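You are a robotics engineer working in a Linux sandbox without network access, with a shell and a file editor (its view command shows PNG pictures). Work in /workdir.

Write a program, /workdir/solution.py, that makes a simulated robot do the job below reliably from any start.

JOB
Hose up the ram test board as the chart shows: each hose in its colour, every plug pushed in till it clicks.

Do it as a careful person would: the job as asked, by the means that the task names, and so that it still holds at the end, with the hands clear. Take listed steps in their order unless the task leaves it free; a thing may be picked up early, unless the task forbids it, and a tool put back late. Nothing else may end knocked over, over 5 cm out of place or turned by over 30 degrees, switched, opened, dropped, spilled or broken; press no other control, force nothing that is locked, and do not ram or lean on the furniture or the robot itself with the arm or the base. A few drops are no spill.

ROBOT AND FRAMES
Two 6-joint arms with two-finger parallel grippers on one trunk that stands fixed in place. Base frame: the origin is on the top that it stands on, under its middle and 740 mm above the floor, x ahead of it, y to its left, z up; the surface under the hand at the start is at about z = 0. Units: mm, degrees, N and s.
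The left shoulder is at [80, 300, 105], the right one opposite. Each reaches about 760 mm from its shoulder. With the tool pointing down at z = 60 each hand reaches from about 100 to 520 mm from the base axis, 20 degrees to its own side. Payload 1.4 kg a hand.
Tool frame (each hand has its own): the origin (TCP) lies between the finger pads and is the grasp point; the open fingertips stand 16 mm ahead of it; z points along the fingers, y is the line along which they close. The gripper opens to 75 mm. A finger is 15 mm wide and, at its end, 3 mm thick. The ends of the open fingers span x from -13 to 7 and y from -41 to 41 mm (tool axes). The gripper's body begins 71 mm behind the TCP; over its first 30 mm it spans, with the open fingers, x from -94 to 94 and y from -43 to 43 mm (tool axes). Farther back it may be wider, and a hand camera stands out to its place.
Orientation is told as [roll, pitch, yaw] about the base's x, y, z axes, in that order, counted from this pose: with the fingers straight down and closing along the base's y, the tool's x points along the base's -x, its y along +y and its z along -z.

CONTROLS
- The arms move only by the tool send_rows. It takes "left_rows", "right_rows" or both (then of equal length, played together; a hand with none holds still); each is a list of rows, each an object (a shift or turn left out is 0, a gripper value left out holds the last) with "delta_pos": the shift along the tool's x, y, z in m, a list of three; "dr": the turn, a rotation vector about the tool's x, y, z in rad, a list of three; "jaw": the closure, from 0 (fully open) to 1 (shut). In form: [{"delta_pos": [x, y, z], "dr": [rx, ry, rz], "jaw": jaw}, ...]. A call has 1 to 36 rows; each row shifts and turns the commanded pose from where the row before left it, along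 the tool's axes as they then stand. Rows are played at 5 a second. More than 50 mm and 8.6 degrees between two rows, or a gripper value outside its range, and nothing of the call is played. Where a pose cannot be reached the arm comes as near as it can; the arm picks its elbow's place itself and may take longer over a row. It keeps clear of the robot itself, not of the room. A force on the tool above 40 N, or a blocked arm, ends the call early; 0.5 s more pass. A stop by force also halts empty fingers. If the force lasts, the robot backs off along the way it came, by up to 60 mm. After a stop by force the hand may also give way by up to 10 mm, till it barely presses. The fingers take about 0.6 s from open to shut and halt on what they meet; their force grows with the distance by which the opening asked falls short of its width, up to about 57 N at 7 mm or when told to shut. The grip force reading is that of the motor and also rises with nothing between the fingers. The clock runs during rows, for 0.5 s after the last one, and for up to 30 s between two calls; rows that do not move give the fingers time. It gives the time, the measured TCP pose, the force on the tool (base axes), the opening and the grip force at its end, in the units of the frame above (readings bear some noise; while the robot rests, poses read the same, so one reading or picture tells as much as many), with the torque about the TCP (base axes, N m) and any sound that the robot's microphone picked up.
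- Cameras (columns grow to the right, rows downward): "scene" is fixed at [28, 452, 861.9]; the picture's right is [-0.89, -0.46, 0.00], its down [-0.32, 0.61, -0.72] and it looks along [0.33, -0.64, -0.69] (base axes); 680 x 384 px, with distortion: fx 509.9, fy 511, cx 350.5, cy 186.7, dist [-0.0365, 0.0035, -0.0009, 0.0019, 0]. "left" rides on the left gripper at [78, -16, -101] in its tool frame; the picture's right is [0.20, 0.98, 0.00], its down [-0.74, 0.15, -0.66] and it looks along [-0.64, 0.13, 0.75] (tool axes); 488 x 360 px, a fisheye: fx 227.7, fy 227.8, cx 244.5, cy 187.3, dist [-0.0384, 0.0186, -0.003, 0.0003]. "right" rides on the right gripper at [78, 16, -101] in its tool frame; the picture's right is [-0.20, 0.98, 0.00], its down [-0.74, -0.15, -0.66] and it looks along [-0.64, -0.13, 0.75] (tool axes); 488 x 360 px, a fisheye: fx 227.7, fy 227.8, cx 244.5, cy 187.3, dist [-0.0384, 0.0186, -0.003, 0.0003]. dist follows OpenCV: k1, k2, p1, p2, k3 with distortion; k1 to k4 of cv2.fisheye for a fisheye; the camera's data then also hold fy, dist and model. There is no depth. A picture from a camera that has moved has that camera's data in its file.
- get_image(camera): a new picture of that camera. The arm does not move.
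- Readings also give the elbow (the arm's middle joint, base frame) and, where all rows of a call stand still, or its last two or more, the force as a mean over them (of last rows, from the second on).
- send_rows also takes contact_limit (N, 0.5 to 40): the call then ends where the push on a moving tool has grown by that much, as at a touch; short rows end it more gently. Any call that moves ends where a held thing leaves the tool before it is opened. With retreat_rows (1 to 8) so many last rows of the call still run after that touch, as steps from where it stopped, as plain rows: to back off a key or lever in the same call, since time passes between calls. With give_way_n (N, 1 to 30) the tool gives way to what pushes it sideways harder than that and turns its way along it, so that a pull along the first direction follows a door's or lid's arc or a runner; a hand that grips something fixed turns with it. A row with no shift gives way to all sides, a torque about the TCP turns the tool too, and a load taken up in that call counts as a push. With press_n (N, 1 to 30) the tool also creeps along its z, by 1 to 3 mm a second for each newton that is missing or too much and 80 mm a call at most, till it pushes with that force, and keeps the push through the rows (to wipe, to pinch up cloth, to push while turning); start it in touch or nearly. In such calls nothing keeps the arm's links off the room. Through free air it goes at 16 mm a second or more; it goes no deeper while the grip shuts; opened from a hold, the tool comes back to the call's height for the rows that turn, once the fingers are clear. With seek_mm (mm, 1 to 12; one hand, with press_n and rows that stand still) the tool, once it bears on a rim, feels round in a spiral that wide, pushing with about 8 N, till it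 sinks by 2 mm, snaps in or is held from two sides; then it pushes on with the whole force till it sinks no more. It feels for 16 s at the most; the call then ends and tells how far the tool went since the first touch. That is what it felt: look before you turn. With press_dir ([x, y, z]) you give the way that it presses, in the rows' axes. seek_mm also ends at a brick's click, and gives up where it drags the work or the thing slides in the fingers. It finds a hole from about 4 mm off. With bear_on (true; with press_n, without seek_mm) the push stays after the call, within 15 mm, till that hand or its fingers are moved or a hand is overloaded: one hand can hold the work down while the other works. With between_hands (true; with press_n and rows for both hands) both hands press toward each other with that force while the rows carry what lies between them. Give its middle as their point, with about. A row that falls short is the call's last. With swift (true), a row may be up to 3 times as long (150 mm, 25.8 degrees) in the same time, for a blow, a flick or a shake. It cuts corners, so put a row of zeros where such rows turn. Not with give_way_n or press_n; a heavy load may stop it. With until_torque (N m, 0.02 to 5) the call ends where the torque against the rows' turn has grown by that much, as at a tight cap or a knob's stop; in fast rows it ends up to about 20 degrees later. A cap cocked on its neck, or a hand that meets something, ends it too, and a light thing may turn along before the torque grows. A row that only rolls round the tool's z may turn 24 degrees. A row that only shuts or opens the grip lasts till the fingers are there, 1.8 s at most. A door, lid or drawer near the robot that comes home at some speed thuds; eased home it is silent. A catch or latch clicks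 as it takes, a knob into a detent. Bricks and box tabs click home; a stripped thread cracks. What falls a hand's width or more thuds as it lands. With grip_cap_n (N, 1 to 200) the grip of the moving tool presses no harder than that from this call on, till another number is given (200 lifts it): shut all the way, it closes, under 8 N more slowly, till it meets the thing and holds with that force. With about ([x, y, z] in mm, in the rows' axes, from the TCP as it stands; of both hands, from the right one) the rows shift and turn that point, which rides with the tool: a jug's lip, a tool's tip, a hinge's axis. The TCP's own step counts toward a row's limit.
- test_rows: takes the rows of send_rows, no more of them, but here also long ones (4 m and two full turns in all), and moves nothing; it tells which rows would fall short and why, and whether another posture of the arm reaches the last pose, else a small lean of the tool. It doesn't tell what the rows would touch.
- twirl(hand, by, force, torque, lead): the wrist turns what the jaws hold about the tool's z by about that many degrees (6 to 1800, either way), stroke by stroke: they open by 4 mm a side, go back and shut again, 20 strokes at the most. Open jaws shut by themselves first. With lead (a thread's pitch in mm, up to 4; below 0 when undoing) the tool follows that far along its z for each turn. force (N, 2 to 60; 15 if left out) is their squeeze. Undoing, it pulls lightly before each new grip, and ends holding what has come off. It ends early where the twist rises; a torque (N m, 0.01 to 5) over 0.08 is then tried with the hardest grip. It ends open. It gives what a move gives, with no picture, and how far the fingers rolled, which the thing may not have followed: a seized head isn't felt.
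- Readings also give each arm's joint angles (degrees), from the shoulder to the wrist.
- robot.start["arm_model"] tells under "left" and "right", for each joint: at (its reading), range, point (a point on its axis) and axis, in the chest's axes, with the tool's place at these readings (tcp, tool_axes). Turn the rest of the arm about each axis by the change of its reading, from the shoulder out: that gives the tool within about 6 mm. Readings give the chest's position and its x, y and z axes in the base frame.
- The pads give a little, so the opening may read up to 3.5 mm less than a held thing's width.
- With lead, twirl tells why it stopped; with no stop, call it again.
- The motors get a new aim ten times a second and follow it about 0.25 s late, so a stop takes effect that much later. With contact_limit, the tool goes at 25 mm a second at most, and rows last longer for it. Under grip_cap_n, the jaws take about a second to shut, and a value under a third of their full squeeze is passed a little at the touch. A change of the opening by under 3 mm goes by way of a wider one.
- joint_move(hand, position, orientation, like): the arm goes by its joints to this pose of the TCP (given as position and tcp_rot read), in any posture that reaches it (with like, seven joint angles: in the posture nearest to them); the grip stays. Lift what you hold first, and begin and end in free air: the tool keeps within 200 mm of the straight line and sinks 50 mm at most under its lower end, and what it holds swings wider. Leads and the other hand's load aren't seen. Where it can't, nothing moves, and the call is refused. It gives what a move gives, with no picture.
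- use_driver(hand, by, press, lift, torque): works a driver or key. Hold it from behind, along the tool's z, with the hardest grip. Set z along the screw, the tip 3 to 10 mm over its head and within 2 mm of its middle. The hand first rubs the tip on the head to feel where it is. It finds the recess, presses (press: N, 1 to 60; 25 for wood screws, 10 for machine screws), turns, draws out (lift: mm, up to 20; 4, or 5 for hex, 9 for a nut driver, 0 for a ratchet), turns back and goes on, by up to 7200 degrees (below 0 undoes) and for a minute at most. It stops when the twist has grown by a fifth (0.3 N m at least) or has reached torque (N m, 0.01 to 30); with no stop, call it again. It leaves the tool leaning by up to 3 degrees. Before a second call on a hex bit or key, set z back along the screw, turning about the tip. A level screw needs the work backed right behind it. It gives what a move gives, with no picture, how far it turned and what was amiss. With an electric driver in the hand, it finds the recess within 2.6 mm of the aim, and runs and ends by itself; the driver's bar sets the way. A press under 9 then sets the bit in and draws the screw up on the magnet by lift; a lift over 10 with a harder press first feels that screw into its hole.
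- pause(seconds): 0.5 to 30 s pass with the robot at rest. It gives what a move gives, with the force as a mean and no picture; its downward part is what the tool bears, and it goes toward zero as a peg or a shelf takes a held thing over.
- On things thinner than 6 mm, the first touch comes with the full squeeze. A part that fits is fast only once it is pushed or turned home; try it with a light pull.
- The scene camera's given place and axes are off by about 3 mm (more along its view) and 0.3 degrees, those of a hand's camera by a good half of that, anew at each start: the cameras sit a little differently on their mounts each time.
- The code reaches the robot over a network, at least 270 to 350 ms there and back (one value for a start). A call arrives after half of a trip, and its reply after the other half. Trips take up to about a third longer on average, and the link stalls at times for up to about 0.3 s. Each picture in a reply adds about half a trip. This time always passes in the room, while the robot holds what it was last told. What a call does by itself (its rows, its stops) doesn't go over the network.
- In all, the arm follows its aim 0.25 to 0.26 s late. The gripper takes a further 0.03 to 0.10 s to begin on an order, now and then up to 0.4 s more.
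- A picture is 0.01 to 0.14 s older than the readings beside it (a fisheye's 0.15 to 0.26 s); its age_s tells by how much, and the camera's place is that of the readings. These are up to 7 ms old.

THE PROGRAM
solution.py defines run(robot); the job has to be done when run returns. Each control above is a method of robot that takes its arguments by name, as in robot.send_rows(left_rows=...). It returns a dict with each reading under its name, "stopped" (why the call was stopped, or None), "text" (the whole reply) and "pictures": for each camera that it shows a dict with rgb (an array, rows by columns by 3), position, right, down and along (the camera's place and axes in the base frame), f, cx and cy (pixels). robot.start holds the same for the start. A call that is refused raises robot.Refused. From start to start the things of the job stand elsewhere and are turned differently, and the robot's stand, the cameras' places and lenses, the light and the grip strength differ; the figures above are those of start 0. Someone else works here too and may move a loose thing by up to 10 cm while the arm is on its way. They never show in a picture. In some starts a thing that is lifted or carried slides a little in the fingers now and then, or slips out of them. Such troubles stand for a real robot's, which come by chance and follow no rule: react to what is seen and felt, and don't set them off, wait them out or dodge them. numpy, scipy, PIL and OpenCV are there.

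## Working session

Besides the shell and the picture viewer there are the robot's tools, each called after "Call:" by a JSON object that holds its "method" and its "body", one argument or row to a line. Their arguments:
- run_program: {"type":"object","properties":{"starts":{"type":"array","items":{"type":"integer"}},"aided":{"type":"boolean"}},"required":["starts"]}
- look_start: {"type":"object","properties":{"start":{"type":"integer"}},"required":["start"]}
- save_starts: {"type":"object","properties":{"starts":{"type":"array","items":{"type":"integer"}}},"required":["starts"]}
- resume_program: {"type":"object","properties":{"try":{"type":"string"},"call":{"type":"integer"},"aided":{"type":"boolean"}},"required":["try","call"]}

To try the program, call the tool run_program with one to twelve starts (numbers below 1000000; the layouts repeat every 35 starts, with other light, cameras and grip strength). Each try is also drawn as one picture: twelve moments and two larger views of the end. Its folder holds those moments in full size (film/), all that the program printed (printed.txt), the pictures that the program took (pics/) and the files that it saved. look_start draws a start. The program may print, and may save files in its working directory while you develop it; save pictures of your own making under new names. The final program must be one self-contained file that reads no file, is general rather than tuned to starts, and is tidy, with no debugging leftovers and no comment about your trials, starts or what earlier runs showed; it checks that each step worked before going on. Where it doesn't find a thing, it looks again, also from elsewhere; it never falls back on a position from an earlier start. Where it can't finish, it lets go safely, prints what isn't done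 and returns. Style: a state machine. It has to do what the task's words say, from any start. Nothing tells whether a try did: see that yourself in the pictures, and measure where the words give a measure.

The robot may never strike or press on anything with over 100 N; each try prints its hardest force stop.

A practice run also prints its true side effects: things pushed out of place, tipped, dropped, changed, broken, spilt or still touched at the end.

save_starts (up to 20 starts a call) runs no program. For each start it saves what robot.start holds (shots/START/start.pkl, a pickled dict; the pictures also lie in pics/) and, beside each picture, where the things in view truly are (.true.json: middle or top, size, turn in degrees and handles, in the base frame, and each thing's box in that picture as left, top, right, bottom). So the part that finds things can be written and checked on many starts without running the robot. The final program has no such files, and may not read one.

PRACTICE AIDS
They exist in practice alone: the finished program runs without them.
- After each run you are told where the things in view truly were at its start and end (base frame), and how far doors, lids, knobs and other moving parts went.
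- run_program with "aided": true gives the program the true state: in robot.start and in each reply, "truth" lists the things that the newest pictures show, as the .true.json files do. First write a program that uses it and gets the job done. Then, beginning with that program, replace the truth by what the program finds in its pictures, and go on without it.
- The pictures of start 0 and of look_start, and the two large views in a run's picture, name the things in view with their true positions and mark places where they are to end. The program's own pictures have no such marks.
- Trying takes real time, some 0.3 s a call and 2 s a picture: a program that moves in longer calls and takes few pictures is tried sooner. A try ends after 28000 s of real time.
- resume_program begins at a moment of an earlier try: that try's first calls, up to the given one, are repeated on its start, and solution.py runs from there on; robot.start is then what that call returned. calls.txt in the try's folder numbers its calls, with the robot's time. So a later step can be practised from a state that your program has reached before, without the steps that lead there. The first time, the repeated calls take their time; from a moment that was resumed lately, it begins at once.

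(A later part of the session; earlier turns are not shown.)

```bash
cd /workdir && sed -n 330,640p lib/70_job.py; cat lib/60_plan.py
```

```text
    # ------------------------------------------------ getting both plugs into the hands

    def held(self):
        """The pose of the plug that the hose hangs from."""
        return self.arms[self.rig.dangling].plug()

    def twist_cost(self, holder, plugs, headings):
        if not self.holds_well(holder):
            return 0.0
        seats = self.seat(holder), self.seat(OTHER[holder])
        near, far = (self.survey.port(seat.port) for seat in seats)
        finals = [HEADINGS[seat.costs.min(1).argmin()] for seat in seats]
        return (twist(plugs, headings, finals, heading(far - near)) / 130) ** 2

    def meeting(self, holder, grip, tilt, count=40000):
        """Joint angles for the holder and for the other hand, which is at the hanging plug with this grip."""
        rig, other = self.rig, OTHER[holder]
        tools, plugs = self.high_poses(holder, 2 * count)
        tips = hanging(plugs, rig.drift)[0]
        high = np.flatnonzero((tips[:, 2] > 40) & (tips[:, 2] < 170))
        if not len(high):
            raise Setback('the hose does not hang as it should')
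        ways = np.linspace(hanging(self.arms[holder].plug())[0], tips, 8)[2:] * [1, 1, 0] + 120 * UP
        snags = np.maximum(140 - self.room.soft(tips), 0) + np.maximum(110 - self.room.soft(ways).min(0), 0)
        some, turns = RANDOM.choice(high, count), RANDOM.choice(len(HEADINGS), count)
        tools, plugs, tips = tools[some], plugs[some], tips[some]
        if self.hung:
            others, cost = holding(plugs @ self.hung.plug, HEADINGS[turns], grip), self.hung.costs[turns]
        else:
            tilts = spread([-tilt, -tilt, 0], [tilt, tilt, 0], count)
            others = holding(pose(Rot.from_rotvec(tilts, degrees=True).as_matrix(), tips), HEADINGS[turns], grip)
            cost = norm(tilts) / 15 + 0.8 * np.cos(np.radians(HEADINGS[turns] - heading(leaning(plugs))))
        detour = rig.detour(holder, tools)
        cost = (cost + self.twist_cost(holder, plugs, heading(others[:, :3, 2])) + detour + 2 * (detour > 0.01)
                + 3 * (self.room.hard(tips * [1, 1, 0] + 60 * UP) < 55) + snags[some] / 30
                + np.maximum(22 - slack(inverse(other, others)), 0) / 4 + ((norm(tips - FOOT[other]) - 300) / 120) ** 2
                + np.maximum(15 - slack(inverse(holder, tools)), 0) / 4 + np.maximum(140 - tools[:, 0, 3], 0) / 30
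                + self.setbacks * spread(0, 0.3, count))
        best, _ = rig.choose({holder: np.stack([tools, tools], 1), other: np.stack([backed(others, HOVER), others], 1)},
                             cost, limit=0.8, extra=12.0, opening=45.0, reaching=True)
        if best is None:
            raise Setback('there is no place where the hands can meet')
        return {holder: inverse(holder, tools[best]), other: inverse(other, others[best])}

    def approach(self, hand, plug, costs, opening):
        """The best approach to a plug that hangs or stands, given a cost for each heading and slant, and its cost."""
        steps = approaches(plug, HEADINGS[:, None], SLANTS, 7.0).reshape(-1, 3, 4, 4)
        costs = costs.ravel() + self.rig.detour(hand, steps[:, 0]) / 2
        if self.rig.dangling:
            costs += self.twist_cost(self.rig.dangling, self.held(), heading(steps[:, 2, :3, 2]))
        best, cost = self.rig.choose({hand: steps}, costs, limit=0.85, opening=opening, reaching=True)
        return None if best is None else steps[best], cost

    def hand_over(self):
        """One hand lets the hose hang, and the other one takes its far plug. If that hangs badly, it is shown anew."""
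        rig, holder, known = self.rig, self.rig.dangling, self.hung
        taker = OTHER[holder]
        slant = self.suiting(taker).argmin()
        goal = self.meeting(holder, grip_at(SLANTS[slant]), 0)[holder]
        if np.abs(goal - self.arms[holder].goal()).max() > 0.1:
            rig.rest(taker)
            rig.travel({holder: goal})
            rig.pause(7)
        held = self.held()
        usual = hanging(held)[0]
        self.caught = bool(self.room.links)
        plug, pictures = self.inspect(taker, *((held @ known.plug, 50) if known else (pose(np.eye(3), usual), 150)))
        self.caught = False
        hose = trace(pictures, self.colour, plug)
        costs = bulge(taker, plug, np.vstack([hose, np.linspace(hose[-1], along(held, 90), 10)]))
        rig.drift = (plug[:3, 3] - usual) @ about(2, heading(leaning(held)))
        self.hung = Hung(inv(held) @ plug, costs[:, slant])
        steps, cost = self.approach(taker, plug, costs + self.suiting(taker), 45.0)
        if cost > 7 and not known:
            return self.hand_over
        if cost > 14:
            raise Setback('the hanging plug cannot be reached')
        self.take(taker, plug, pictures, steps, 40.0)
        return self.decide

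    def lift_clear(self):
        """Lifts the hose high over the board, as a far plug that is not found may have caught in a hose that is in."""
        holder, self.caught = self.rig.dangling, False
        self.rig.rest(OTHER[holder])
        self.hoist(holder, self.survey.board()[:3, 3] + 240 * UP)
        return self.decide

    def let_go(self):
        """A hand whose grip does not suit its port lets its plug hang from the other hand."""
        hand = min(SIDE, key=self.holds_well)
        arm = self.arms[hand]
        self.rig.travel(self.meeting(OTHER[hand], arm.grip, 45))
        self.seats, self.setbacks = None, self.setbacks + 1
        arm.jaws(45)
        arm.move(backed(arm.tool(), HOVER), pace=0.5)
        return self.decide

    # ------------------------------------------------ plugging in

    def clicks(self, arm, plug, aim, radius, rows):
        """One try at the port under the tip of this plug's pose; tells whether the plug clicked home."""
        def snapped():
            return 'snap' in self.rig.sounds[before:]

        before = len(self.rig.sounds)
        try:
            arm.feel(aim, radius, rows)
            felt = (arm.plug() - plug)[:3, 3]
            aim = shifted(aim, felt * [1, 1, 0])
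            for force, tilt in PUSHES:
                if not snapped():
                    arm.push(aim, force, tilt)
            sunk = (arm.plug() - plug)[2, 3] < min(felt[2] - 1.8, -2)
            for pitch in PITCHES if sunk else []:  # it is in the port's mouth, so it must stand askew in the fingers
                pitched = nudged(aim, [0, pitch, 0, 0, 0, 0])
                tool = shifted(pitched, -6 * UP) @ inv(arm.grip)
                if not snapped() and self.rig.crowding({arm.hand: inverse(arm.hand, tool)}, alone=True) < 1.1:
                    arm.move(tool, pace=0.3)
                    arm.push(pitched, *PUSHES[0])
        except Setback:
            if not snapped() and (arm.grip is None or not arm.sure):
                raise
        return snapped()

    def stands(self, arm, plug, aim, radius, rows):
        """One try with a push too light for the click; tells whether the plug sank into the port's mouth."""
        arm.feel(aim, radius, rows)
        arm.push(shifted(aim, (arm.plug() - plug)[:3, 3] * [1, 1, 0]), RESTING_FORCE, PUSHES[0][1])
        return (arm.plug() - plug)[2, 3] < -2.5

    def enters(self, arm, mouth, attempt):
        """Makes attempts at a port, each with its own aim, unless the hose holds the hand back; tells whether one worked."""
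        for ahead, pitch, radius, rows in TRIES:
            plug = mouth @ pose(about(1, pitch), [ahead, 0, 0])
            aim = arm.hover(plug)
            if norm((arm.plug() - plug)[:3, 3]) > 22:
                break
            if attempt(arm, plug, aim, radius, rows):
                return True
            arm.move(shifted(arm.tool(), (PIN_LENGTH + 10) * UP), pace=0.3)
        return False

    def push_in(self, hand, home):
        """Brings the plug down to its seat: till it clicks in a port of its own, or else loosely. Then the hand lets go."""
        arm, room, port = self.arms[hand], self.room, self.seat(hand).port
        arm.move(shifted(home, 30 * UP), pace=0.6, shake=0.5)
        self.rig.look(hand)
        loosely = port not in self.hoses[0]
        if not self.enters(arm, pose(about(2, heading(home[:3, 2])), self.survey.port(port)),
                           self.stands if loosely else self.clicks):
            for holder in self.holders():
                self.arms[holder].sure = False
            arm.barred = np.vstack([arm.barred, inverse(hand, home)])
            arm.move(shifted(home, HIGH_OVER_PORT * UP), pace=0.6)
            raise Setback(f'the plug does not go into {port}')
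        if loosely:
            room.parked, self.retakes = port, 2
        else:
            self.bare.discard(port)
            if room.anchor:
                room.links.append(self.hoses.pop(0)[1:])
                self.missing, self.checked, self.retakes, self.setbacks = None, False, 0, 0
            room.anchor = None if room.anchor else port
        self.seats = self.seats[1:]
        arm.jaws(26)
        arm.move(backed(arm.tool(), HOVER), pace=0.5)

    def stations(self, hand, grip, steps, costs, count=40000):
        """The best of these steps at a port, and joint angles at which the other hand holds the hose off this one."""
        waiter, tip = self.arms[OTHER[hand]], (steps[0, 2] @ grip)[:3, 3]
        waits = pose(facing(spread(-150, 150, count), spread(0, 85, count), spread(-90, 90, count)),
                     tip + spread([-220, -220, 80], [220, 220, 340], count))
        waits = waits[slack(inverse(waiter.hand, waits)) > 8]
        plugs, turns = waits @ waiter.grip, RANDOM.choice(np.flatnonzero(costs < costs.min() + 1.5), len(waits))
        mine = steps[turns, ::2] @ grip
        cost = (costs[turns] + 10 * tension(mine, plugs[:, None]).max(1) ** 2 - plugs[:, 2, 2]
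                + hooking(mine[:, 1], plugs) + hooking(plugs, mine[:, 1]) + self.rig.detour(waiter.hand, waits)
                + self.setbacks * spread(0, 0.3, len(waits)))
        best, _ = self.rig.choose({hand: steps[turns, :3], waiter.hand: np.stack([waits] * 3, 1)}, cost, limit=1.0)
        if best is None:
            raise Setback('there is no place for both hands over the board')
        return steps[turns[best]], inverse(waiter.hand, waits[best])

    def plug_first(self):
        """Both hands carry the hose over the board, and one of them plugs in."""
        hand = self.seats[0].hand
        (high, _, home, _), wait = self.stations(hand, self.arms[hand].grip, *self.seatings(hand))
        self.rig.travel({hand: inverse(hand, high), OTHER[hand]: wait})
        self.push_in(hand, home)
        return self.decide

    def plug_second(self):
        hand, = self.holders()
        self.rig.rest(OTHER[hand])
        steps, costs = self.seatings(hand)
        best, cost = self.rig.choose({hand: steps[:, :3]}, costs + self.setbacks * spread(0, 0.3, len(costs)), limit=1.5)
        if cost > UNFIT:
            raise Setback('there is no way to the port')
        high, _, home, _ = steps[best]
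        self.rig.travel({hand: inverse(hand, high)})
        self.push_in(hand, home)
        return self.decide

    # ------------------------------------------------ when one plug is in, and the other one cannot follow at once

    def draw_out(self, hand, port, radius, costs):
        """Takes the plug that stands at a port; returns the tool's pose that has it drawn up along its axis."""
        self.room.reached_for = port
        plug, pictures = self.inspect(hand, pose(np.eye(3), self.room.seated(port)[:3, 3]), radius)
        steps, _ = self.approach(hand, plug, costs + bulge(hand, plug, trace(pictures, self.colour, plug)), 32.0)
        if steps is None:
            raise Setback('the plug cannot be reached')
        self.take(hand, plug, pictures, steps, 32.0)
        return shifted(steps[-1], HIGH_OVER_PORT * unit(plug[:3, 2] + UP))

    def retake(self):
        """The hand that put the first plug in takes the second one from where the other hand has stood it."""
        rig, hand = self.rig, self.seats[0].hand
        self.retakes -= 1
        rig.rest(OTHER[hand])
        high = self.draw_out(hand, self.room.parked, 35 if self.retakes else 60, self.suiting(hand))
        self.room.parked, self.retakes, before = None, 0, rig.sounds
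        self.arms[hand].move(high, pace=0.2)
        rig.sounds = before
        return self.decide

    def unplug(self):
        """Draws the plug that is in out again, so that the hose can be begun anew."""
        rig, room, grips = self.rig, self.room, grip_at(SLANTS[2:3])
        port = room.reached_for = room.anchor
        costs = {hand: seat_costs(rig, hand, port, grips)[:, 0] for hand in SIDE if hand not in self.holders()}
        hand = min(costs, key=lambda hand: costs[hand].min())
        rig.rest(hand if self.holders() else OTHER[hand])
        if self.holders():
            try:
                _, wait = self.stations(hand, grips[0], seat_steps(room, port, grips)[:, 0], costs[hand])
            except Setback:
                self.put_down(OTHER[hand])
                raise
            rig.travel({OTHER[hand]: wait})
        high = self.draw_out(hand, port, 20, SLANT_COSTS)
        room.anchor, room.parked, self.seats, before = None, None, None, rig.sounds
        self.arms[hand].move(high, pace=0.2)
        rig.sounds = before
        if self.holders() == [hand]:
            self.hoist(hand, high[:3, 3])
        return self.decide

    def put_down(self, hand):
        """Lowers a held plug as far as there is room, and lets go of it."""
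        rig, arm = self.rig, self.arms[hand]
        lower = shifted(arm.tool(), -np.outer(np.arange(0, 300, 10), UP))
        clear = rig.crowding({hand: inverse(hand, lower)}, alone=True) < 0.8
        with suppress(Setback, rig.robot.Refused):
            arm.move(lower[max(np.argmin(np.r_[clear, False]) - 1, 0)], pace=0.5)
        with suppress(Setback, rig.robot.Refused):
            arm.jaws(45)
            arm.move(backed(arm.tool(), HOVER), pace=0.5)

    # ------------------------------------------------ the end

    def check(self):
        """Looks at the board from several sides; a hose that has left one of its ports bare is to be done again."""
        rig, room, eyes = self.rig, self.room, []
        ports, (seen, seen_bare) = apply(self.survey.board(), PORT_POINTS), np.zeros((2, len(PORTS)))
        for hand in sorted([*SIDE] * 2, key=lambda hand: (self.arms[hand].resting, hand)):
            rig.rest(OTHER[hand])
            tools, cameras = rig.viewpoints(hand, ports, 200, 340)
            cost = sum(np.maximum(2 - norm(cameras[:, :3, 3] - eye) / 75, 0) for eye in eyes)
            cost -= (rig.shows(hand, cameras, ports) & (sharpness(cameras, ports) > 0.55)) @ (~room.free / (1 + seen))
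            picture = rig.view(hand, tools, cost)
            shown = (sharpness(picture.T, ports) > 0.5) & ~hidden(picture, ports + 40 * UP, room)
            seen_bare += shown & [is_bare(picture, port) for port in ports]
            seen, eyes = seen + shown, eyes + [picture.T[:3, 3]]
        views_needed = 1 if 'pop' in rig.sounds else 2
        self.bare |= {name for name, count in zip(PORTS, seen_bare) if count >= views_needed}
        rig.sounds, self.checked = '', True
        undone = [hose for hose in HOSES if hose[1:] in room.links and self.bare & set(hose[1:])]
        if room.anchor in self.bare:
            room.anchor, room.parked, self.seats, self.retakes = None, None, None, 0
        if undone and not room.anchor:
            room.links.remove(undone[0][1:])
            room.anchor = min(set(undone[0][1:]) - self.bare, default=None)
            self.hoses, self.seats, self.unseen = undone[:1] + self.hoses, None, self.likely()
            raise Setback(f'the {self.colour} hose has come out')
        return self.decide

    def finish(self):
        """Lowers and lets go of whatever is still held, takes both hands away from the work and tells what is left."""
        rig = self.rig
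        for hand in self.holders():
            self.put_down(hand)
        rig.dangling = None
        for hand in [*SIDE] * 3:
            with suppress(Setback, rig.robot.Refused):
                rig.rest(hand)
        for colour, a, b in HOSES:
            if (a, b) not in self.room.links or self.bare & {a, b}:
                print(f'Not done: the {colour} hose from {a} to {b}')
        if 'pop' in rig.sounds:
            print('Not done: a plug was heard to come out of its port')


# ---------------------------------------------------------------- which hose next, and which hand to which port

# The chart: each hose's colour and its two ports.
HOSES = [('black', 'OUT', 'P'), ('orange', 'NOSE1', 'B1'), ('blue', 'TAIL1', 'A1'), ('blue', 'TAIL2', 'A2'),
         ('orange', 'NOSE2', 'B2')]
HIGH_OVER_PORT = 95.0
PUSHES = [(14, 2.0), (18, 4.5)]  # the force, and by how many degrees the plug is rocked meanwhile
UNFIT, SAME_HAND = 99.0, 6.0

RESTING_SPAN, RESTING_FORCE = 190.0, 7.0  # for a plug that is stood loosely in a port's mouth

# A plug's way to a port: a cost for each heading of the hand and each slant of its grip, and the hose's share of it.
Seat = namedtuple('Seat', 'hand port costs leading')


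def seat_steps(room, port, grips):
    """For each heading and grip the tool's poses high over a port, half way down, with the plug home, and drawn back."""
    home = pose(about(2, HEADINGS[:, None]), room.seated(port)[:3, 3]) @ inv(grips)
    return np.stack([shifted(home, HIGH_OVER_PORT * UP), shifted(home, 45 * UP), home, backed(home, HOVER)], 2)


def seat_costs(rig, hand, port, grips, limit=0.85):
    """For each heading and grip, a cost for how tight it is to plug in; the arm must also have room to press."""
    steps = seat_steps(rig.room, port, grips)
    q = inverse(hand, steps)
    tight, within = np.full(q.shape[:2], 2.0), np.nonzero(slack(q).min(-1) > 3)
    home = q[within][:, 2]
    pressing = home + PUSHES[-1][0] * bending(hand, home, grips[within[1]])
    tight[within] = np.maximum(rig.crowding({hand: q[within]}, opening=13.5, alone=True).max(-1),
                               cramp(hand, pressing, arm_shape(hand, pressing, 13.0)) - 0.2)
    costs = 10 * tight ** 2 + np.maximum(25 - slack(q).min(-1), 0) / 30 + 5 * rig.room.squash(hand, steps[:, :, 2])
    return np.where(tight < limit, costs, UNFIT)


def leading_costs(room, port, far_port, anchored):
    """For each heading at a port, a cost for how badly the hose leads from the hand toward its other port."""
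    plugs, far = pose(about(2, HEADINGS), room.survey.port(port) + 45 * UP), room.seated(far_port)
    astray = wrap(HEADINGS - heading(far[:3, 3] - plugs[0, :3, 3]))
    return ((astray / 130) ** 2 + anchored * 10 * tension(plugs, far) ** 2)[:, None]


def make_plan(rig, hoses, colours):
    """The best order for the hoses that begins with one of these colours, and the seats for its first hose.

    Where only one hand gets at both ports, the other one stands the second plug in the mouth of a free port for it."""
    room, links = rig.room, rig.room.links
    leading = cache(partial(leading_costs, room))

    @cache
    def beside(hand, port, other):
        room.links = links + [other[1:]] if other else links
        costs = seat_costs(rig, hand, port, grip_at(SLANTS)) + SLANT_COSTS
        room.links = links
        return costs

    @cache
    def best_seats(hose, earlier):
        def seat(hand, port, *leads):
            costs = np.max([beside(hand, port, other) for other in earlier or [None]], 0)
            return Seat(hand, port, costs + leading(port, *leads), leading(port, *leads))

        taken, options = {port for link in (*links, *earlier, hose) for port in link}, []
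        for (a, b), hand in product(permutations(hose[1:]), SIDE):
            options.append((0.0, [seat(hand, a, b, False), seat(OTHER[hand], b, a, True)]))
            for spare in (port for port in PORTS if port not in taken):
                span = norm(np.subtract(PORTS[spare], PORTS[a]))
                options.append((SAME_HAND + ((span - RESTING_SPAN) / 30) ** 2 + seat(hand, spare, a, False).costs.min(),
                                [seat(hand, a, spare, False), seat(OTHER[hand], spare, a, True), seat(hand, b, a, True)]))
        over_arch = 2.0 * ('NOSE1' in hose and 'TAIL1' in taken)
        totals = [cost + sum(c + c * c / 16 for c in (seat.costs.min() for seat in seats)) for cost, seats in options]
        return min(totals) + over_arch, options[np.argmin(totals)][1]

    order = min((order for order in permutations(hoses) if order[0][0] in colours),
                key=lambda order: sum(0.99 ** i * best_seats(hose, frozenset(order[:i]))[0] for i, hose in enumerate(order)))
    return list(order), best_seats(order[0], frozenset())[1]
```

```bash
cd /workdir && cat lib/40_rig.py
```

```text
# ---------------------------------------------------------------- moving the arms

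SHAKE = np.outer([1, -1, 0.7, -0.7, 0.45, -0.45, 0.2, 0], [0.7, 0.8, 0.8, 1.0, 1.0, 1.2])
REST = np.array([-35.0, -30.0, 125.0, 45.0, 90.0, 0.0])
LEVERS = np.array([1, 1, 0.8, 0.6, 0.5, 0.4])
SOFTNESS = np.array([0.8, 0.78, 0.85, 5.9, 6.6, 6.5])  # degrees for each N m
HOSE_GRIP, PLUG_GRIP, MORE_THAN_PLUG = 2.0, 10.0, 17.8


class Setback(Exception):
    """A step could not be planned, or did not do what it should."""


def effort(hand, a, b):
    """How many rows at full speed it takes from the joint angles a to b, if these are near each other."""
    length, angle = gap(forward(hand, a), forward(hand, b))
    return np.maximum(np.maximum(length / 42, angle / 7.5), np.abs(b - a).max(-1) / 11)


def timed(knots, pace=1.0, ramp=2):
    """Each hand's joint angles, row by row, along its knots; the speed rises and falls smoothly over ramp rows."""
    knots = {hand: np.concatenate([np.linspace(a, b, 8, endpoint=False) for a, b in zip(k, k[1:])] + [k[-1:]])
             for hand, k in knots.items()}
    ends = np.cumsum(np.r_[0, np.max([effort(hand, k[:-1], k[1:]) for hand, k in knots.items()], 0) + 1e-6])
    count = int(np.ceil(max(ends[-1] + ramp, min(ends[-1] / pace + ramp, 36), 2 * ramp)))
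    t = np.arange(count) + 0.5
    s = np.cumsum(np.sin(np.pi / 2 * np.minimum(np.minimum(t, count - t) / ramp, 1)) ** 2)
    return {hand: np.array([np.interp(s / s[-1], ends / ends[-1], joint) for joint in k.T]).T for hand, k in knots.items()}


def bending(hand, q, grip):
    """By how many degrees each joint has to be told to go on for the held plug to press down with one newton."""
    heights = (forward(hand, q[..., None, :] + 0.01 * np.eye(7, 6)) @ grip[..., None, :, :])[..., 2, 3]
    return 18 / np.pi * (heights[..., 6:] - heights[..., :6]) * SOFTNESS


def yielding(gaps):
    """How tight the least of these gaps to a hose is; as a hose gives way, this stays under 1."""
    return 1 - np.exp(np.minimum(gaps.min(-1) - 30, 0) / 35)


def distance(a, b):
    """A measure of the way between two sets of joint angles."""
    return norm((a - b) * LEVERS)


def cheapest_way(costs, toll):
    """The nodes from the first to the second; each edge's toll is added to its cost only once a best way takes it."""
    paid = set()
    while True:
        before, way = dijkstra(costs, indices=1, return_predecessors=True)[1], [0]
        while way[-1] != 1:
            way.append(before[way[-1]])
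        fresh = [edge for edge in zip(way, way[1:]) if edge not in paid]
        if not fresh:
            return way
        for i, j in fresh:
            costs[i, j] = costs[j, i] = costs[i, j] + toll(i, j)
            paid |= {(i, j), (j, i)}


class Arm:
    """One arm, addressed in true joint angles and poses: the survey's errors are taken off each command."""

    def __init__(self, rig, hand):
        self.rig, self.hand = rig, hand
        self.aim = self.joints()
        self.doubt = 25.0
        self.grip, self.sure = None, True
        self.resting = self.adrift = False
        self.barred = np.zeros((0, 6))

    def reading(self, name):
        return self.rig.state[f'{self.hand}_{name}']

    def joints(self):
        return np.delete(self.reading('joint angles'), 2)

    def true(self, q):
        return q + self.rig.survey.error(self.hand, q)

    def goal(self):
        """The true joint angles that the arm is told to hold."""
        return self.true(self.aim)

    def tool(self):
        return forward(self.hand, self.true(self.joints()))

    def plug(self):
        return self.tool() @ self.grip

    def shape(self):
        return arm_shape(self.hand, self.true(self.joints()), self.reading('opening'))

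    def shunning(self, q):
        """How tight these joint angles count for being near those at which this arm has failed; failures add up."""
        return np.minimum(np.maximum(0.9 - distance(q[..., None, :], self.barred) / 25, 0).sum(-1), 0.9)

    def rows(self, path):
        """The rows that lead through these true joint angles, and the commanded angles after each."""
        aims = path - self.rig.survey.error(self.hand, path - self.rig.survey.error(self.hand, path))
        poses = forward(self.hand, np.vstack([self.aim, aims]))
        return [{'delta_pos': (D[:3, 3] / 1000).tolist(), 'dr': np.radians(rotvec(D[:3, :3])).tolist()}
                for D in inv(poses[:-1]) @ poses[1:]], aims

    def move(self, *poses, pace=1.0, ramp=2, shake=0.0, **options):
        """A straight move through the poses; a dying shake at its end works the joints through their friction."""
        poses = [forward(self.hand, self.goal()), *poses]
        knots = inverse(self.hand, np.array([poses[0]] + [between(a, b, t) for a, b in zip(poses, poses[1:])
                                                          for t in (1 / 3, 2 / 3, 1)]))
        if slack(knots[1:]).min() < min(-1, slack(knots[0]) - 1):
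            raise Setback('a pose is out of reach')
        path = timed({self.hand: knots}, pace, ramp)[self.hand]
        self.rig.play({self.hand: np.vstack([path, path[-1] + shake * SHAKE]) if shake else path}, **options)

    def settle(self, tool, **options):
        """Goes to a pose as exactly as the joints allow; returns by how much the command has to lie off it."""
        bias = np.zeros(3)
        for attempt in range(3):
            self.move(shifted(tool, bias), pace=0.5, shake=0.7 if attempt else 1.0, **options)
            miss = tool[:3, 3] - self.tool()[:3, 3]
            if norm(miss) < 1.3 or attempt == 2:
                break
            bias += 0.7 * np.clip(miss, -9, 9)
        return bias

    def hover(self, plug):
        """Brings the held plug to just over this pose; returns the pose that it has to be told, to get there."""
        return shifted(plug, self.settle(shifted(plug, 7 * UP) @ inv(self.grip)))

    def jaws(self, opening):
        """Opens the fingers so wide, or shuts them; returns the opening that they come to."""
        if opening:
            self.grip = None
        self.rig.play({self.hand: np.tile(self.goal(), (3, 1))}, opening=opening)
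        return self.reading('opening')

    def sync(self):
        """After a stop the commanded pose is known only roughly: a move by the joints, on the spot, sets it anew."""
        if self.adrift:
            self.adrift, aim = False, self.joints()
            with suppress(self.rig.robot.Refused):
                self.rig.take(self.rig.robot.joint_move(
                    hand=self.hand, position=self.reading('position'), orientation=self.reading('tcp_rot'),
                    like=self.reading('joint angles')))
                self.aim = aim

    def bear(self, plug, offsets, tilts, forces):
        """Leads the held plug through these offsets and tilts about its tip, pressing it down with these forces."""
        plugs = pose(Rot.from_rotvec(tilts, degrees=True).as_matrix() @ plug[:3, :3], plug[:3, 3] + offsets)
        path = inverse(self.hand, plugs @ inv(self.grip))
        self.rig.play({self.hand: path + np.outer(forces, bending(self.hand, path[0], self.grip))})

    def feel(self, plug, radius, rows):
        """Sets the plug down lightly and rubs its tip round in a dying spiral, so that it drops into a hole nearby."""
        k = np.arange(rows)
        oval = (toward(60.0 * k) * [1.2, 0.9, 0]) @ about(2, heading(plug[:3, 0])).T  # the tip's place is least sure ahead
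        offsets = oval * np.interp(k, [5, 8, rows - 1], [0, radius, 0])[:, None]
        self.bear(plug, offsets + np.outer(np.interp(k, [0, 4], [5, -2]), UP), 0 * offsets, np.interp(k, [2, 5], [0, 2]))

    def push(self, plug, force, tilt):
        """Pushes the plug down and eases off again, rocking it meanwhile so that it does not jam."""
        ramp, rocking = int(force / 3) + 1, int(5 * tilt)
        k = np.arange(2 * ramp + rocking)
        tilts = toward(60.0 * k) * np.interp(k, [1, ramp + 0.7 * rocking, ramp + rocking + 2], [0, tilt, 0])[:, None]
        self.bear(plug, -6 * UP, tilts, np.interp(k, [-1, ramp - 1, ramp + rocking - 1, k[-1]], [0, force, force, 0]))


class Rig:
    """The robot's two arms and their cameras, with the means to plan their moves."""

    def __init__(self, robot):
        self.robot, self.state = robot, robot.start
        FOOT.update(DRAWN_FOOT)
        self.arms = {hand: Arm(self, hand) for hand in SIDE}
        self.survey = Survey({hand: inv(forward(hand, arm.joints())) @ Picture(robot.start['pictures'][hand]).T
                              for hand, arm in self.arms.items()})
        self.room = Room(self.survey)
        self.woods = {hand: [] for hand in SIDE}
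        self.dangling = self.drift = None
        self.sounds = ''

    def take(self, reply):
        self.state = {**self.state, **reply}
        self.sounds += str(reply.get('heard') or '')
        return reply

    def check_grips(self):
        for hand, arm in self.arms.items():
            if arm.grip is not None and arm.reading('opening') < HOSE_GRIP:
                arm.grip = None
                raise Setback(f'the plug has slipped from the {hand} hand')
            if arm.grip is not None and arm.reading('opening') < PLUG_GRIP and arm.sure:
                arm.grip, arm.sure = backed(arm.grip, 25), False
                raise Setback(f'the plug has slid through the {hand} hand')

    def play(self, paths, opening=None, **options):
        """Plays paths of true joint angles together."""
        for hand in paths:
            self.arms[hand].sync()
        plans = {hand: self.arms[hand].rows(path) for hand, path in paths.items()}
        if opening is not None:
            for rows, _ in plans.values():
                rows[0]['jaw'] = float(1 - opening / OPENING)
        for i in range(0, min(map(len, paths.values())), 36):
            reply = self.take(self.robot.send_rows(
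                **{f'{hand}_rows': rows[i:i + 36] for hand, (rows, _) in plans.items()}, **options))
            barred = [hand for hand in paths if any(key.startswith(f'{hand} hand out of reach') for key in reply)]
            for hand, (_, aims) in plans.items():
                self.arms[hand].aim, self.arms[hand].resting = aims[i:i + 36][-1], False
            for hand in SIDE if reply['stopped'] else barred:
                arm = self.arms[hand]
                arm.aim, arm.adrift = arm.joints(), True
                if hand in barred:
                    arm.barred = np.vstack([arm.barred, arm.goal()])
            self.check_grips()
            if reply['stopped'] or barred:
                raise Setback('a move was cut short')

    def pause(self, seconds):
        self.take(self.robot.pause(seconds=seconds))
        self.check_grips()

    def look(self, hand, reach=12):
        """A new picture from a hand, with the best estimate of its true pose."""
        picture = Picture(self.take(self.robot.get_image(camera=hand))['pictures'][hand])
        read = shifted(picture.T @ inv(self.survey.mounts[hand]), FOOT[hand] - DRAWN_FOOT[hand])
        picture.hand, picture.q = hand, inverse(hand, read)
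        picture.ports = self.survey.learn(hand, picture.q, picture, self.room.free, reach)
        self.woods[hand] += [wood for wood in [wood_colour(picture.rgb)] if wood is not None]
        picture.shares = shares(picture.rgb * (WOOD / np.median(self.woods[hand] or [WOOD], 0)))
        picture.arms = [arm.shape()[:2] for arm in self.arms.values()]
        return picture

    def arm_crowding(self, hand, q, shape, other, extra):
        arm, centres, radii = self.arms[hand], shape.centres[..., :-2, :], shape.radii[:-2]
        room = shape.room[:-2] + extra + arm.doubt
        tight = [1 - (self.room.hard(centres) - radii) / room]
        if other:
            apart = ball_distance(centres, other.centres, other.radii + KEEP_OFF) - radii - KEEP_OFF[:-2]
            tight.append(1 - apart / (room + 10))
        soft = (0.84 + extra / 40) * yielding(self.room.soft(centres) - radii - extra)
        return reduce(np.maximum, [t.max(-1) for t in tight] + [soft, arm.shunning(q)], cramp(hand, q, shape, extra))

    def hose_crowding(self, moving, shapes, reaching):
        holders = [hand for hand, arm in self.arms.items() if arm.grip is not None]
        ends = [shapes[hand].tool @ self.arms[hand].grip for hand in holders]
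        carried, tight, hose, distances = any(hand in moving for hand in holders), 0.0, None, []
        if holders and self.room.anchor:
            ends.append(self.room.seated(self.room.anchor))
        if len(ends) == 2:
            tight, hose = carried * tension(*ends), spanned(*ends)
        elif holders:
            tight = carried * np.minimum((ends[0][..., 2, 0] + 0.2) / 0.45, 0.95)  # or the hose falls over the hand
            hose = hanging(ends[0], self.drift)[1] if self.dangling else None
        if self.dangling in moving:
            palm = shapes[self.dangling].centres[..., FINGERS:, :], shapes[self.dangling].radii[FINGERS:]
            distances += [self.room.hard(hose), ball_distance(hose, *palm) + 20]
            sway = np.linspace(0.15, 1, hose.shape[-2]) * (55 if self.drift is None else 25)
            tight = np.maximum(tight, yielding(self.room.soft(hose) - sway - 5))
        if hose is not None and not reaching:
            distances += [ball_distance(hose, *shapes[hand][:2]) for hand in SIDE if hand not in holders]
        return reduce(np.maximum, [np.minimum(0.8 - d.min(-1) / 50, 0.98) for d in distances], tight)

    def crowding(self, joints, extra=0.0, opening=None, reaching=False, alone=False):
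        """How tight these stacks of joint angles are, by hand: 0 is roomy, and at 1 something touches.

        A hand that is reaching may touch the hose in work; one that is alone minds neither that nor the other arm."""
        shapes = {hand: arm_shape(hand, joints.get(hand, arm.goal()),
                                  opening if opening and hand in joints and arm.grip is None else arm.reading('opening'))
                  for hand, arm in self.arms.items()}
        tight = [self.arm_crowding(hand, q, shapes[hand], None if alone else shapes[OTHER[hand]], extra)
                 for hand, q in joints.items()]
        return reduce(np.maximum, tight, 0.0 if alone else self.hose_crowding(joints, shapes, reaching))

    def choose(self, poses, cost, limit=0.7, **options):
        """The index of the cheapest candidate with room. Poses go by hand, candidate and the steps of a candidate."""
        joints = {hand: inverse(hand, T if T.ndim == 4 else T[:, None]) for hand, T in poses.items()}
        cost = cost + sum(np.maximum(q[:, 0, 0] - 100, 0) / 12 for q in joints.values())  # or the trunk hems an arm in
        order = np.flatnonzero(np.min([slack(q).min(1) for q in joints.values()], 0) > 10 - 8 * limit)
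        order, best, lowest = order[np.argsort(cost[order])], None, np.inf
        for i in range(0, len(order), 60):
            part = order[i:i + 60]
            if cost[part[0]] >= lowest:
                break
            tight = self.crowding({hand: q[part] for hand, q in joints.items()}, **options).max(1)
            total = np.where(tight < limit, cost[part] + 10 * tight ** 2, np.inf)
            if total.min() < lowest:
                best, lowest = part[total.argmin()], total.min()
        return best, lowest

    def roadmap(self, hands, ends, places, boldness):
        """Joint angles for these hands: ways out of both ends, and random ones beside and above these places."""
        def tools(nodes, change):
            return np.stack([inverse(hand, change(forward(hand, nodes[:, i]))) for i, hand in enumerate(hands)], 1)

        escapes = np.concatenate([tools(ends, lambda T: shifted(backed(T, back), rise * UP))
                                  for rise, back in ((50, 0), (110, 0), (170, 0), (0, 70), (70, 70), (150, 70))])
        noise = RANDOM.normal([0, -8, -5, 0, 0, 0], [15, 15, 20, 25, 20, 20], places.shape)
        noise *= spread(0.2, 1.3, len(places))[:, None, None]
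        lifts = boldness * RANDOM.normal([0, 0, 60], [45, 45, 55], (len(places), 3))
        nodes = np.concatenate([places + boldness * noise, tools(places, lambda T: shifted(T, lifts)) + noise / 4])
        return escapes, RANDOM.permutation(nodes)

    def route(self, goals):
        """Waypoints from the present joint angles to the goals: the best way through a lazily checked random roadmap.

        While that way is tight, the roadmap is drawn anew, most densely round its tight places."""
        def tight(nodes, extra=15.0):
            return self.crowding({hand: nodes[:, i] for i, hand in enumerate(goals)}, extra)

        def line(a, b):
            return np.linspace(a, b, int(norm(distance(a, b)) / 2) + 3)

        way = ends = np.array([[self.arms[hand].goal() for hand in goals], list(goals.values())])
        at_ends, places = tight(ends, 0).max(), line(*ends)
        weights = np.ones(len(places))
        for boldness, enough in ((1.0, 0.6), (1.8, 0.8), (1.2, 0.9), (2.2, 0.9), (0.8, 1.0), (1.5, 1.0)):
            escapes, nodes = self.roadmap(goals, ends, RANDOM.choice(places, 300, p=weights / weights.sum()), boldness)
            nodes = np.concatenate([ends, way[1:-1], escapes[tight(escapes, 0) < 1],
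                                    nodes[np.argsort(np.maximum(tight(nodes), 0.4), kind='stable')[:38]]])
            way = nodes[cheapest_way(norm(distance(nodes[:, None], nodes)) + 25,
                                     lambda i, j: 500 * (tight(line(nodes[i], nodes[j])) ** 6).sum())]
            places = np.concatenate([line(a, b) for a, b in zip(way, way[1:])])
            profile = tight(places, 0)
            if profile.max() < max(enough, at_ends + 0.1):
                break
            weights = 0.03 + np.clip(profile, 0, 1.2) ** 4
        if profile.max() > max(1, at_ends + 0.2):
            raise Setback('there is no free way for the arm')
        return [dict(zip(goals, node)) for node in way]

    def travel(self, goals, shake=0.0, opening=None):
        """Takes the arms to true joint angles, round whatever is in the way, and gently if they hold a hose."""
        way = self.route(goals)
        loaded = any(self.arms[hand].grip is not None for hand in goals)
        legs = [timed({hand: np.array([a[hand], b[hand]]) for hand in goals}, *((0.7, 9) if loaded else (1.0, 2)))
                for a, b in zip(way, way[1:])]
        if shake:
            legs.append({hand: q + shake * SHAKE for hand, q in goals.items()})
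        while legs:
            paths = legs.pop(0)
            while legs and sum(max(map(len, p.values())) for p in (paths, legs[0])) <= 36:
                paths = {hand: np.vstack([paths[hand], more]) for hand, more in legs.pop(0).items()}
            self.play(paths, opening)

    def rest(self, hand):
        """Folds an arm out of the other one's way."""
        if not self.arms[hand].resting:
            joints = REST + spread(-1, 1, 3000).reshape(-1, 6) * [50, 35, 35, 35, 0, 0]
            best, _ = self.choose({hand: forward(hand, joints)}, norm(joints - REST) / 25, limit=1.0, extra=15.0)
            if best is None:
                raise Setback('there is no place to rest')
            self.travel({hand: joints[best]})
            self.arms[hand].resting = True

    def viewpoints(self, hand, targets, near, far, count=4000):
        """Random tool poses within reach that show one of the targets, and their cameras' poses."""
        R = facing(spread(-150, 150, count), spread(-30, 75, count), spread(-40, 40, count))
        sight = (R @ unit(spread([-0.45, -0.35, 1], [-0.1, 0.35, 1], count))[..., None])[..., 0]
        eyes = RANDOM.choice(np.atleast_2d(targets), count) - sight * spread(near, far, count)[:, None]
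        tools = pose(R, eyes - R @ self.survey.mount(hand)[:3, 3])
        tools = tools[slack(inverse(hand, tools)) > 8]
        return tools, tools @ self.survey.mount(hand)

    def shows(self, hand, cameras, points, fingers=False):
        """Which of the points lie in each camera's picture, clear of its hand or else at least of its palm."""
        d = unit(apply(inv(cameras), points))
        x, _, z = np.moveaxis(d @ self.survey.mount(hand)[:3, :3].T, -1, 0)
        return (d[..., 2] > 0.56) & (d[..., 1] > -0.95 * d[..., 2]) & (-x < (1.4 if fingers else 0.6) * z)

    def detour(self, hand, tools):
        """A cost for the way from here to each of these poses."""
        return distance(inverse(hand, tools), self.arms[hand].goal()) / 100

    def view(self, hand, tools, cost, reach=12, shake=0.0):
        """A picture from the best of these tool poses."""
        loose = np.clip(2 - gravity_torques(hand, inverse(hand, tools))[:, 0], 0, 2)  # a shoulder without load has play
        best, _ = self.choose({hand: tools}, cost + self.detour(hand, tools) + 2 * loose, limit=0.5, extra=8.0)
        if best is None:
            raise Setback('there is no place to look from')
        self.travel({hand: inverse(hand, tools[best])}, shake)
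        return self.look(hand, reach)
```

```bash
cd /workdir && ls runs/023_start306 && cat runs/023_start306/printed.txt | head -60 && sed -n 1,12p runs/023_start306/calls.txt && grep -c . runs/023_start306/calls.txt && grep -i -n "snap\|pop\|heard\|thud" runs/023_start306/calls.txt | head; cat q68.py q67.py; ls *.sh dev* 2>/dev/null
```

```text
calls.txt
film
film.png
pics
printed.txt
solution.py
plug_second: the plug does not go into A2
unplug: the plug cannot be reached
hand_over: the plug has slipped from the right hand
hand_over: the fingers did not shut on the plug alone
hand_over: the blue plug has moved
hand_over: the blue plug has moved
hand_over: the blue plug has moved
hand_over: the blue plug has moved
hand_over: the blue plug has moved
hand_over: the fingers did not shut on the plug alone
hand_over: the fingers did not shut on the plug alone
1 6.5 s send_rows
2 11.7 s send_rows
3 16.1 s send_rows
4 16.5 s get_image
5 21.4 s send_rows
6 21.7 s get_image
7 27.8 s send_rows
8 28.1 s get_image
9 34.5 s send_rows
10 34.8 s get_image
11 41.5 s send_rows
12 41.9 s get_image
562
import json,numpy as np
from PIL import Image
from solution import *
np.set_printoptions(precision=2,suppress=True,linewidth=200)
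def load(run,n):
    f=f'/workdir/runs/{run}/pics/{n}.png'; d=json.load(open(f[:-3]+'json')); d['rgb']=np.array(Image.open(f).convert('RGB')); return Picture(d)
run='023_start306'
ps={n:load(run,f'{n}_right') for n in (314,316,322,324,327,333,335,340,342,344,351,353,358,360,363,368,370,375,378,380,385,387,389)}
wood=np.median([w for w in (wood_colour(p.rgb) for p in ps.values()) if w is not None],0); print(wood)
tiles=[]
for n,p in ps.items(): p.shares=shares(p.rgb*(WOOD/wood))
for n in (327,344,363,380,389):
    p=ps[n]; x,y=245,125
    tiles.append(np.vstack([p.rgb[y-50:y+50,x-50:x+50],np.dstack([p.shares['blue'][y-50:y+50,x-50:x+50]*255]*3).astype('uint8'),np.dstack([p.shares['metal'][y-50:y+50,x-50:x+50]*255]*3).astype('uint8')]))
    print(n,p.T[:3,3],p.T[:3,2])
im=Image.fromarray(np.hstack(tiles)); im.resize((im.width*3,im.height*3)).save('view/a.png')
import q67; q67.crops(run,[340,-277,52],30,4,'view/b.png',cols=6,lo=560,maxd=420)
import sys,json,glob,numpy as np
from PIL import Image, ImageDraw
import solution as S
def crops(run,point,half,scale,out,cols=10,lo=0,hi=9999,maxd=900):
    tiles=[]
    for f in sorted(glob.glob(f'/workdir/runs/{run}/pics/*.png'),key=lambda f:int(f.split('/')[-1].split('_')[0])):
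        n=int(f.split('/')[-1].split('_')[0])
        if 'scene' in f or not lo<=n<=hi: continue
        d=json.load(open(f[:-3]+'json')); im=Image.open(f).convert('RGB'); d['rgb']=np.array(im); p=S.Picture(d)
        u,v=p.project(np.array(point,float))
        if np.hypot(u-244,v-187)<225 and 8<v<340 and not (v>165 and abs(u-244)<110) and S.norm(p.T[:3,3]-point)<maxd:
            t=im.crop((int(u-half),int(v-half),int(u+half),int(v+half))).resize((int(2*half*scale),)*2,Image.BICUBIC); ImageDraw.Draw(t).text((2,2),f.split('/')[-1][:-4],fill=(255,255,0)); tiles.append(t)
    w=tiles[0].width; W=Image.new('RGB',(w*cols,w*((len(tiles)+cols-1)//cols)))
    for i,t in enumerate(tiles): W.paste(t,((i%cols)*w,(i//cols)*w))
    W.save(out); print(len(tiles),W.size)
if __name__=='__main__':
    crops('023_start306',[305,455,14],40,2,'view/a.png',cols=9,hi=420)
    crops('023_start311',[330,-233,50],40,3,'view/b.png',cols=5,lo=325)
dev.py
mk.sh
mk_all.sh
```

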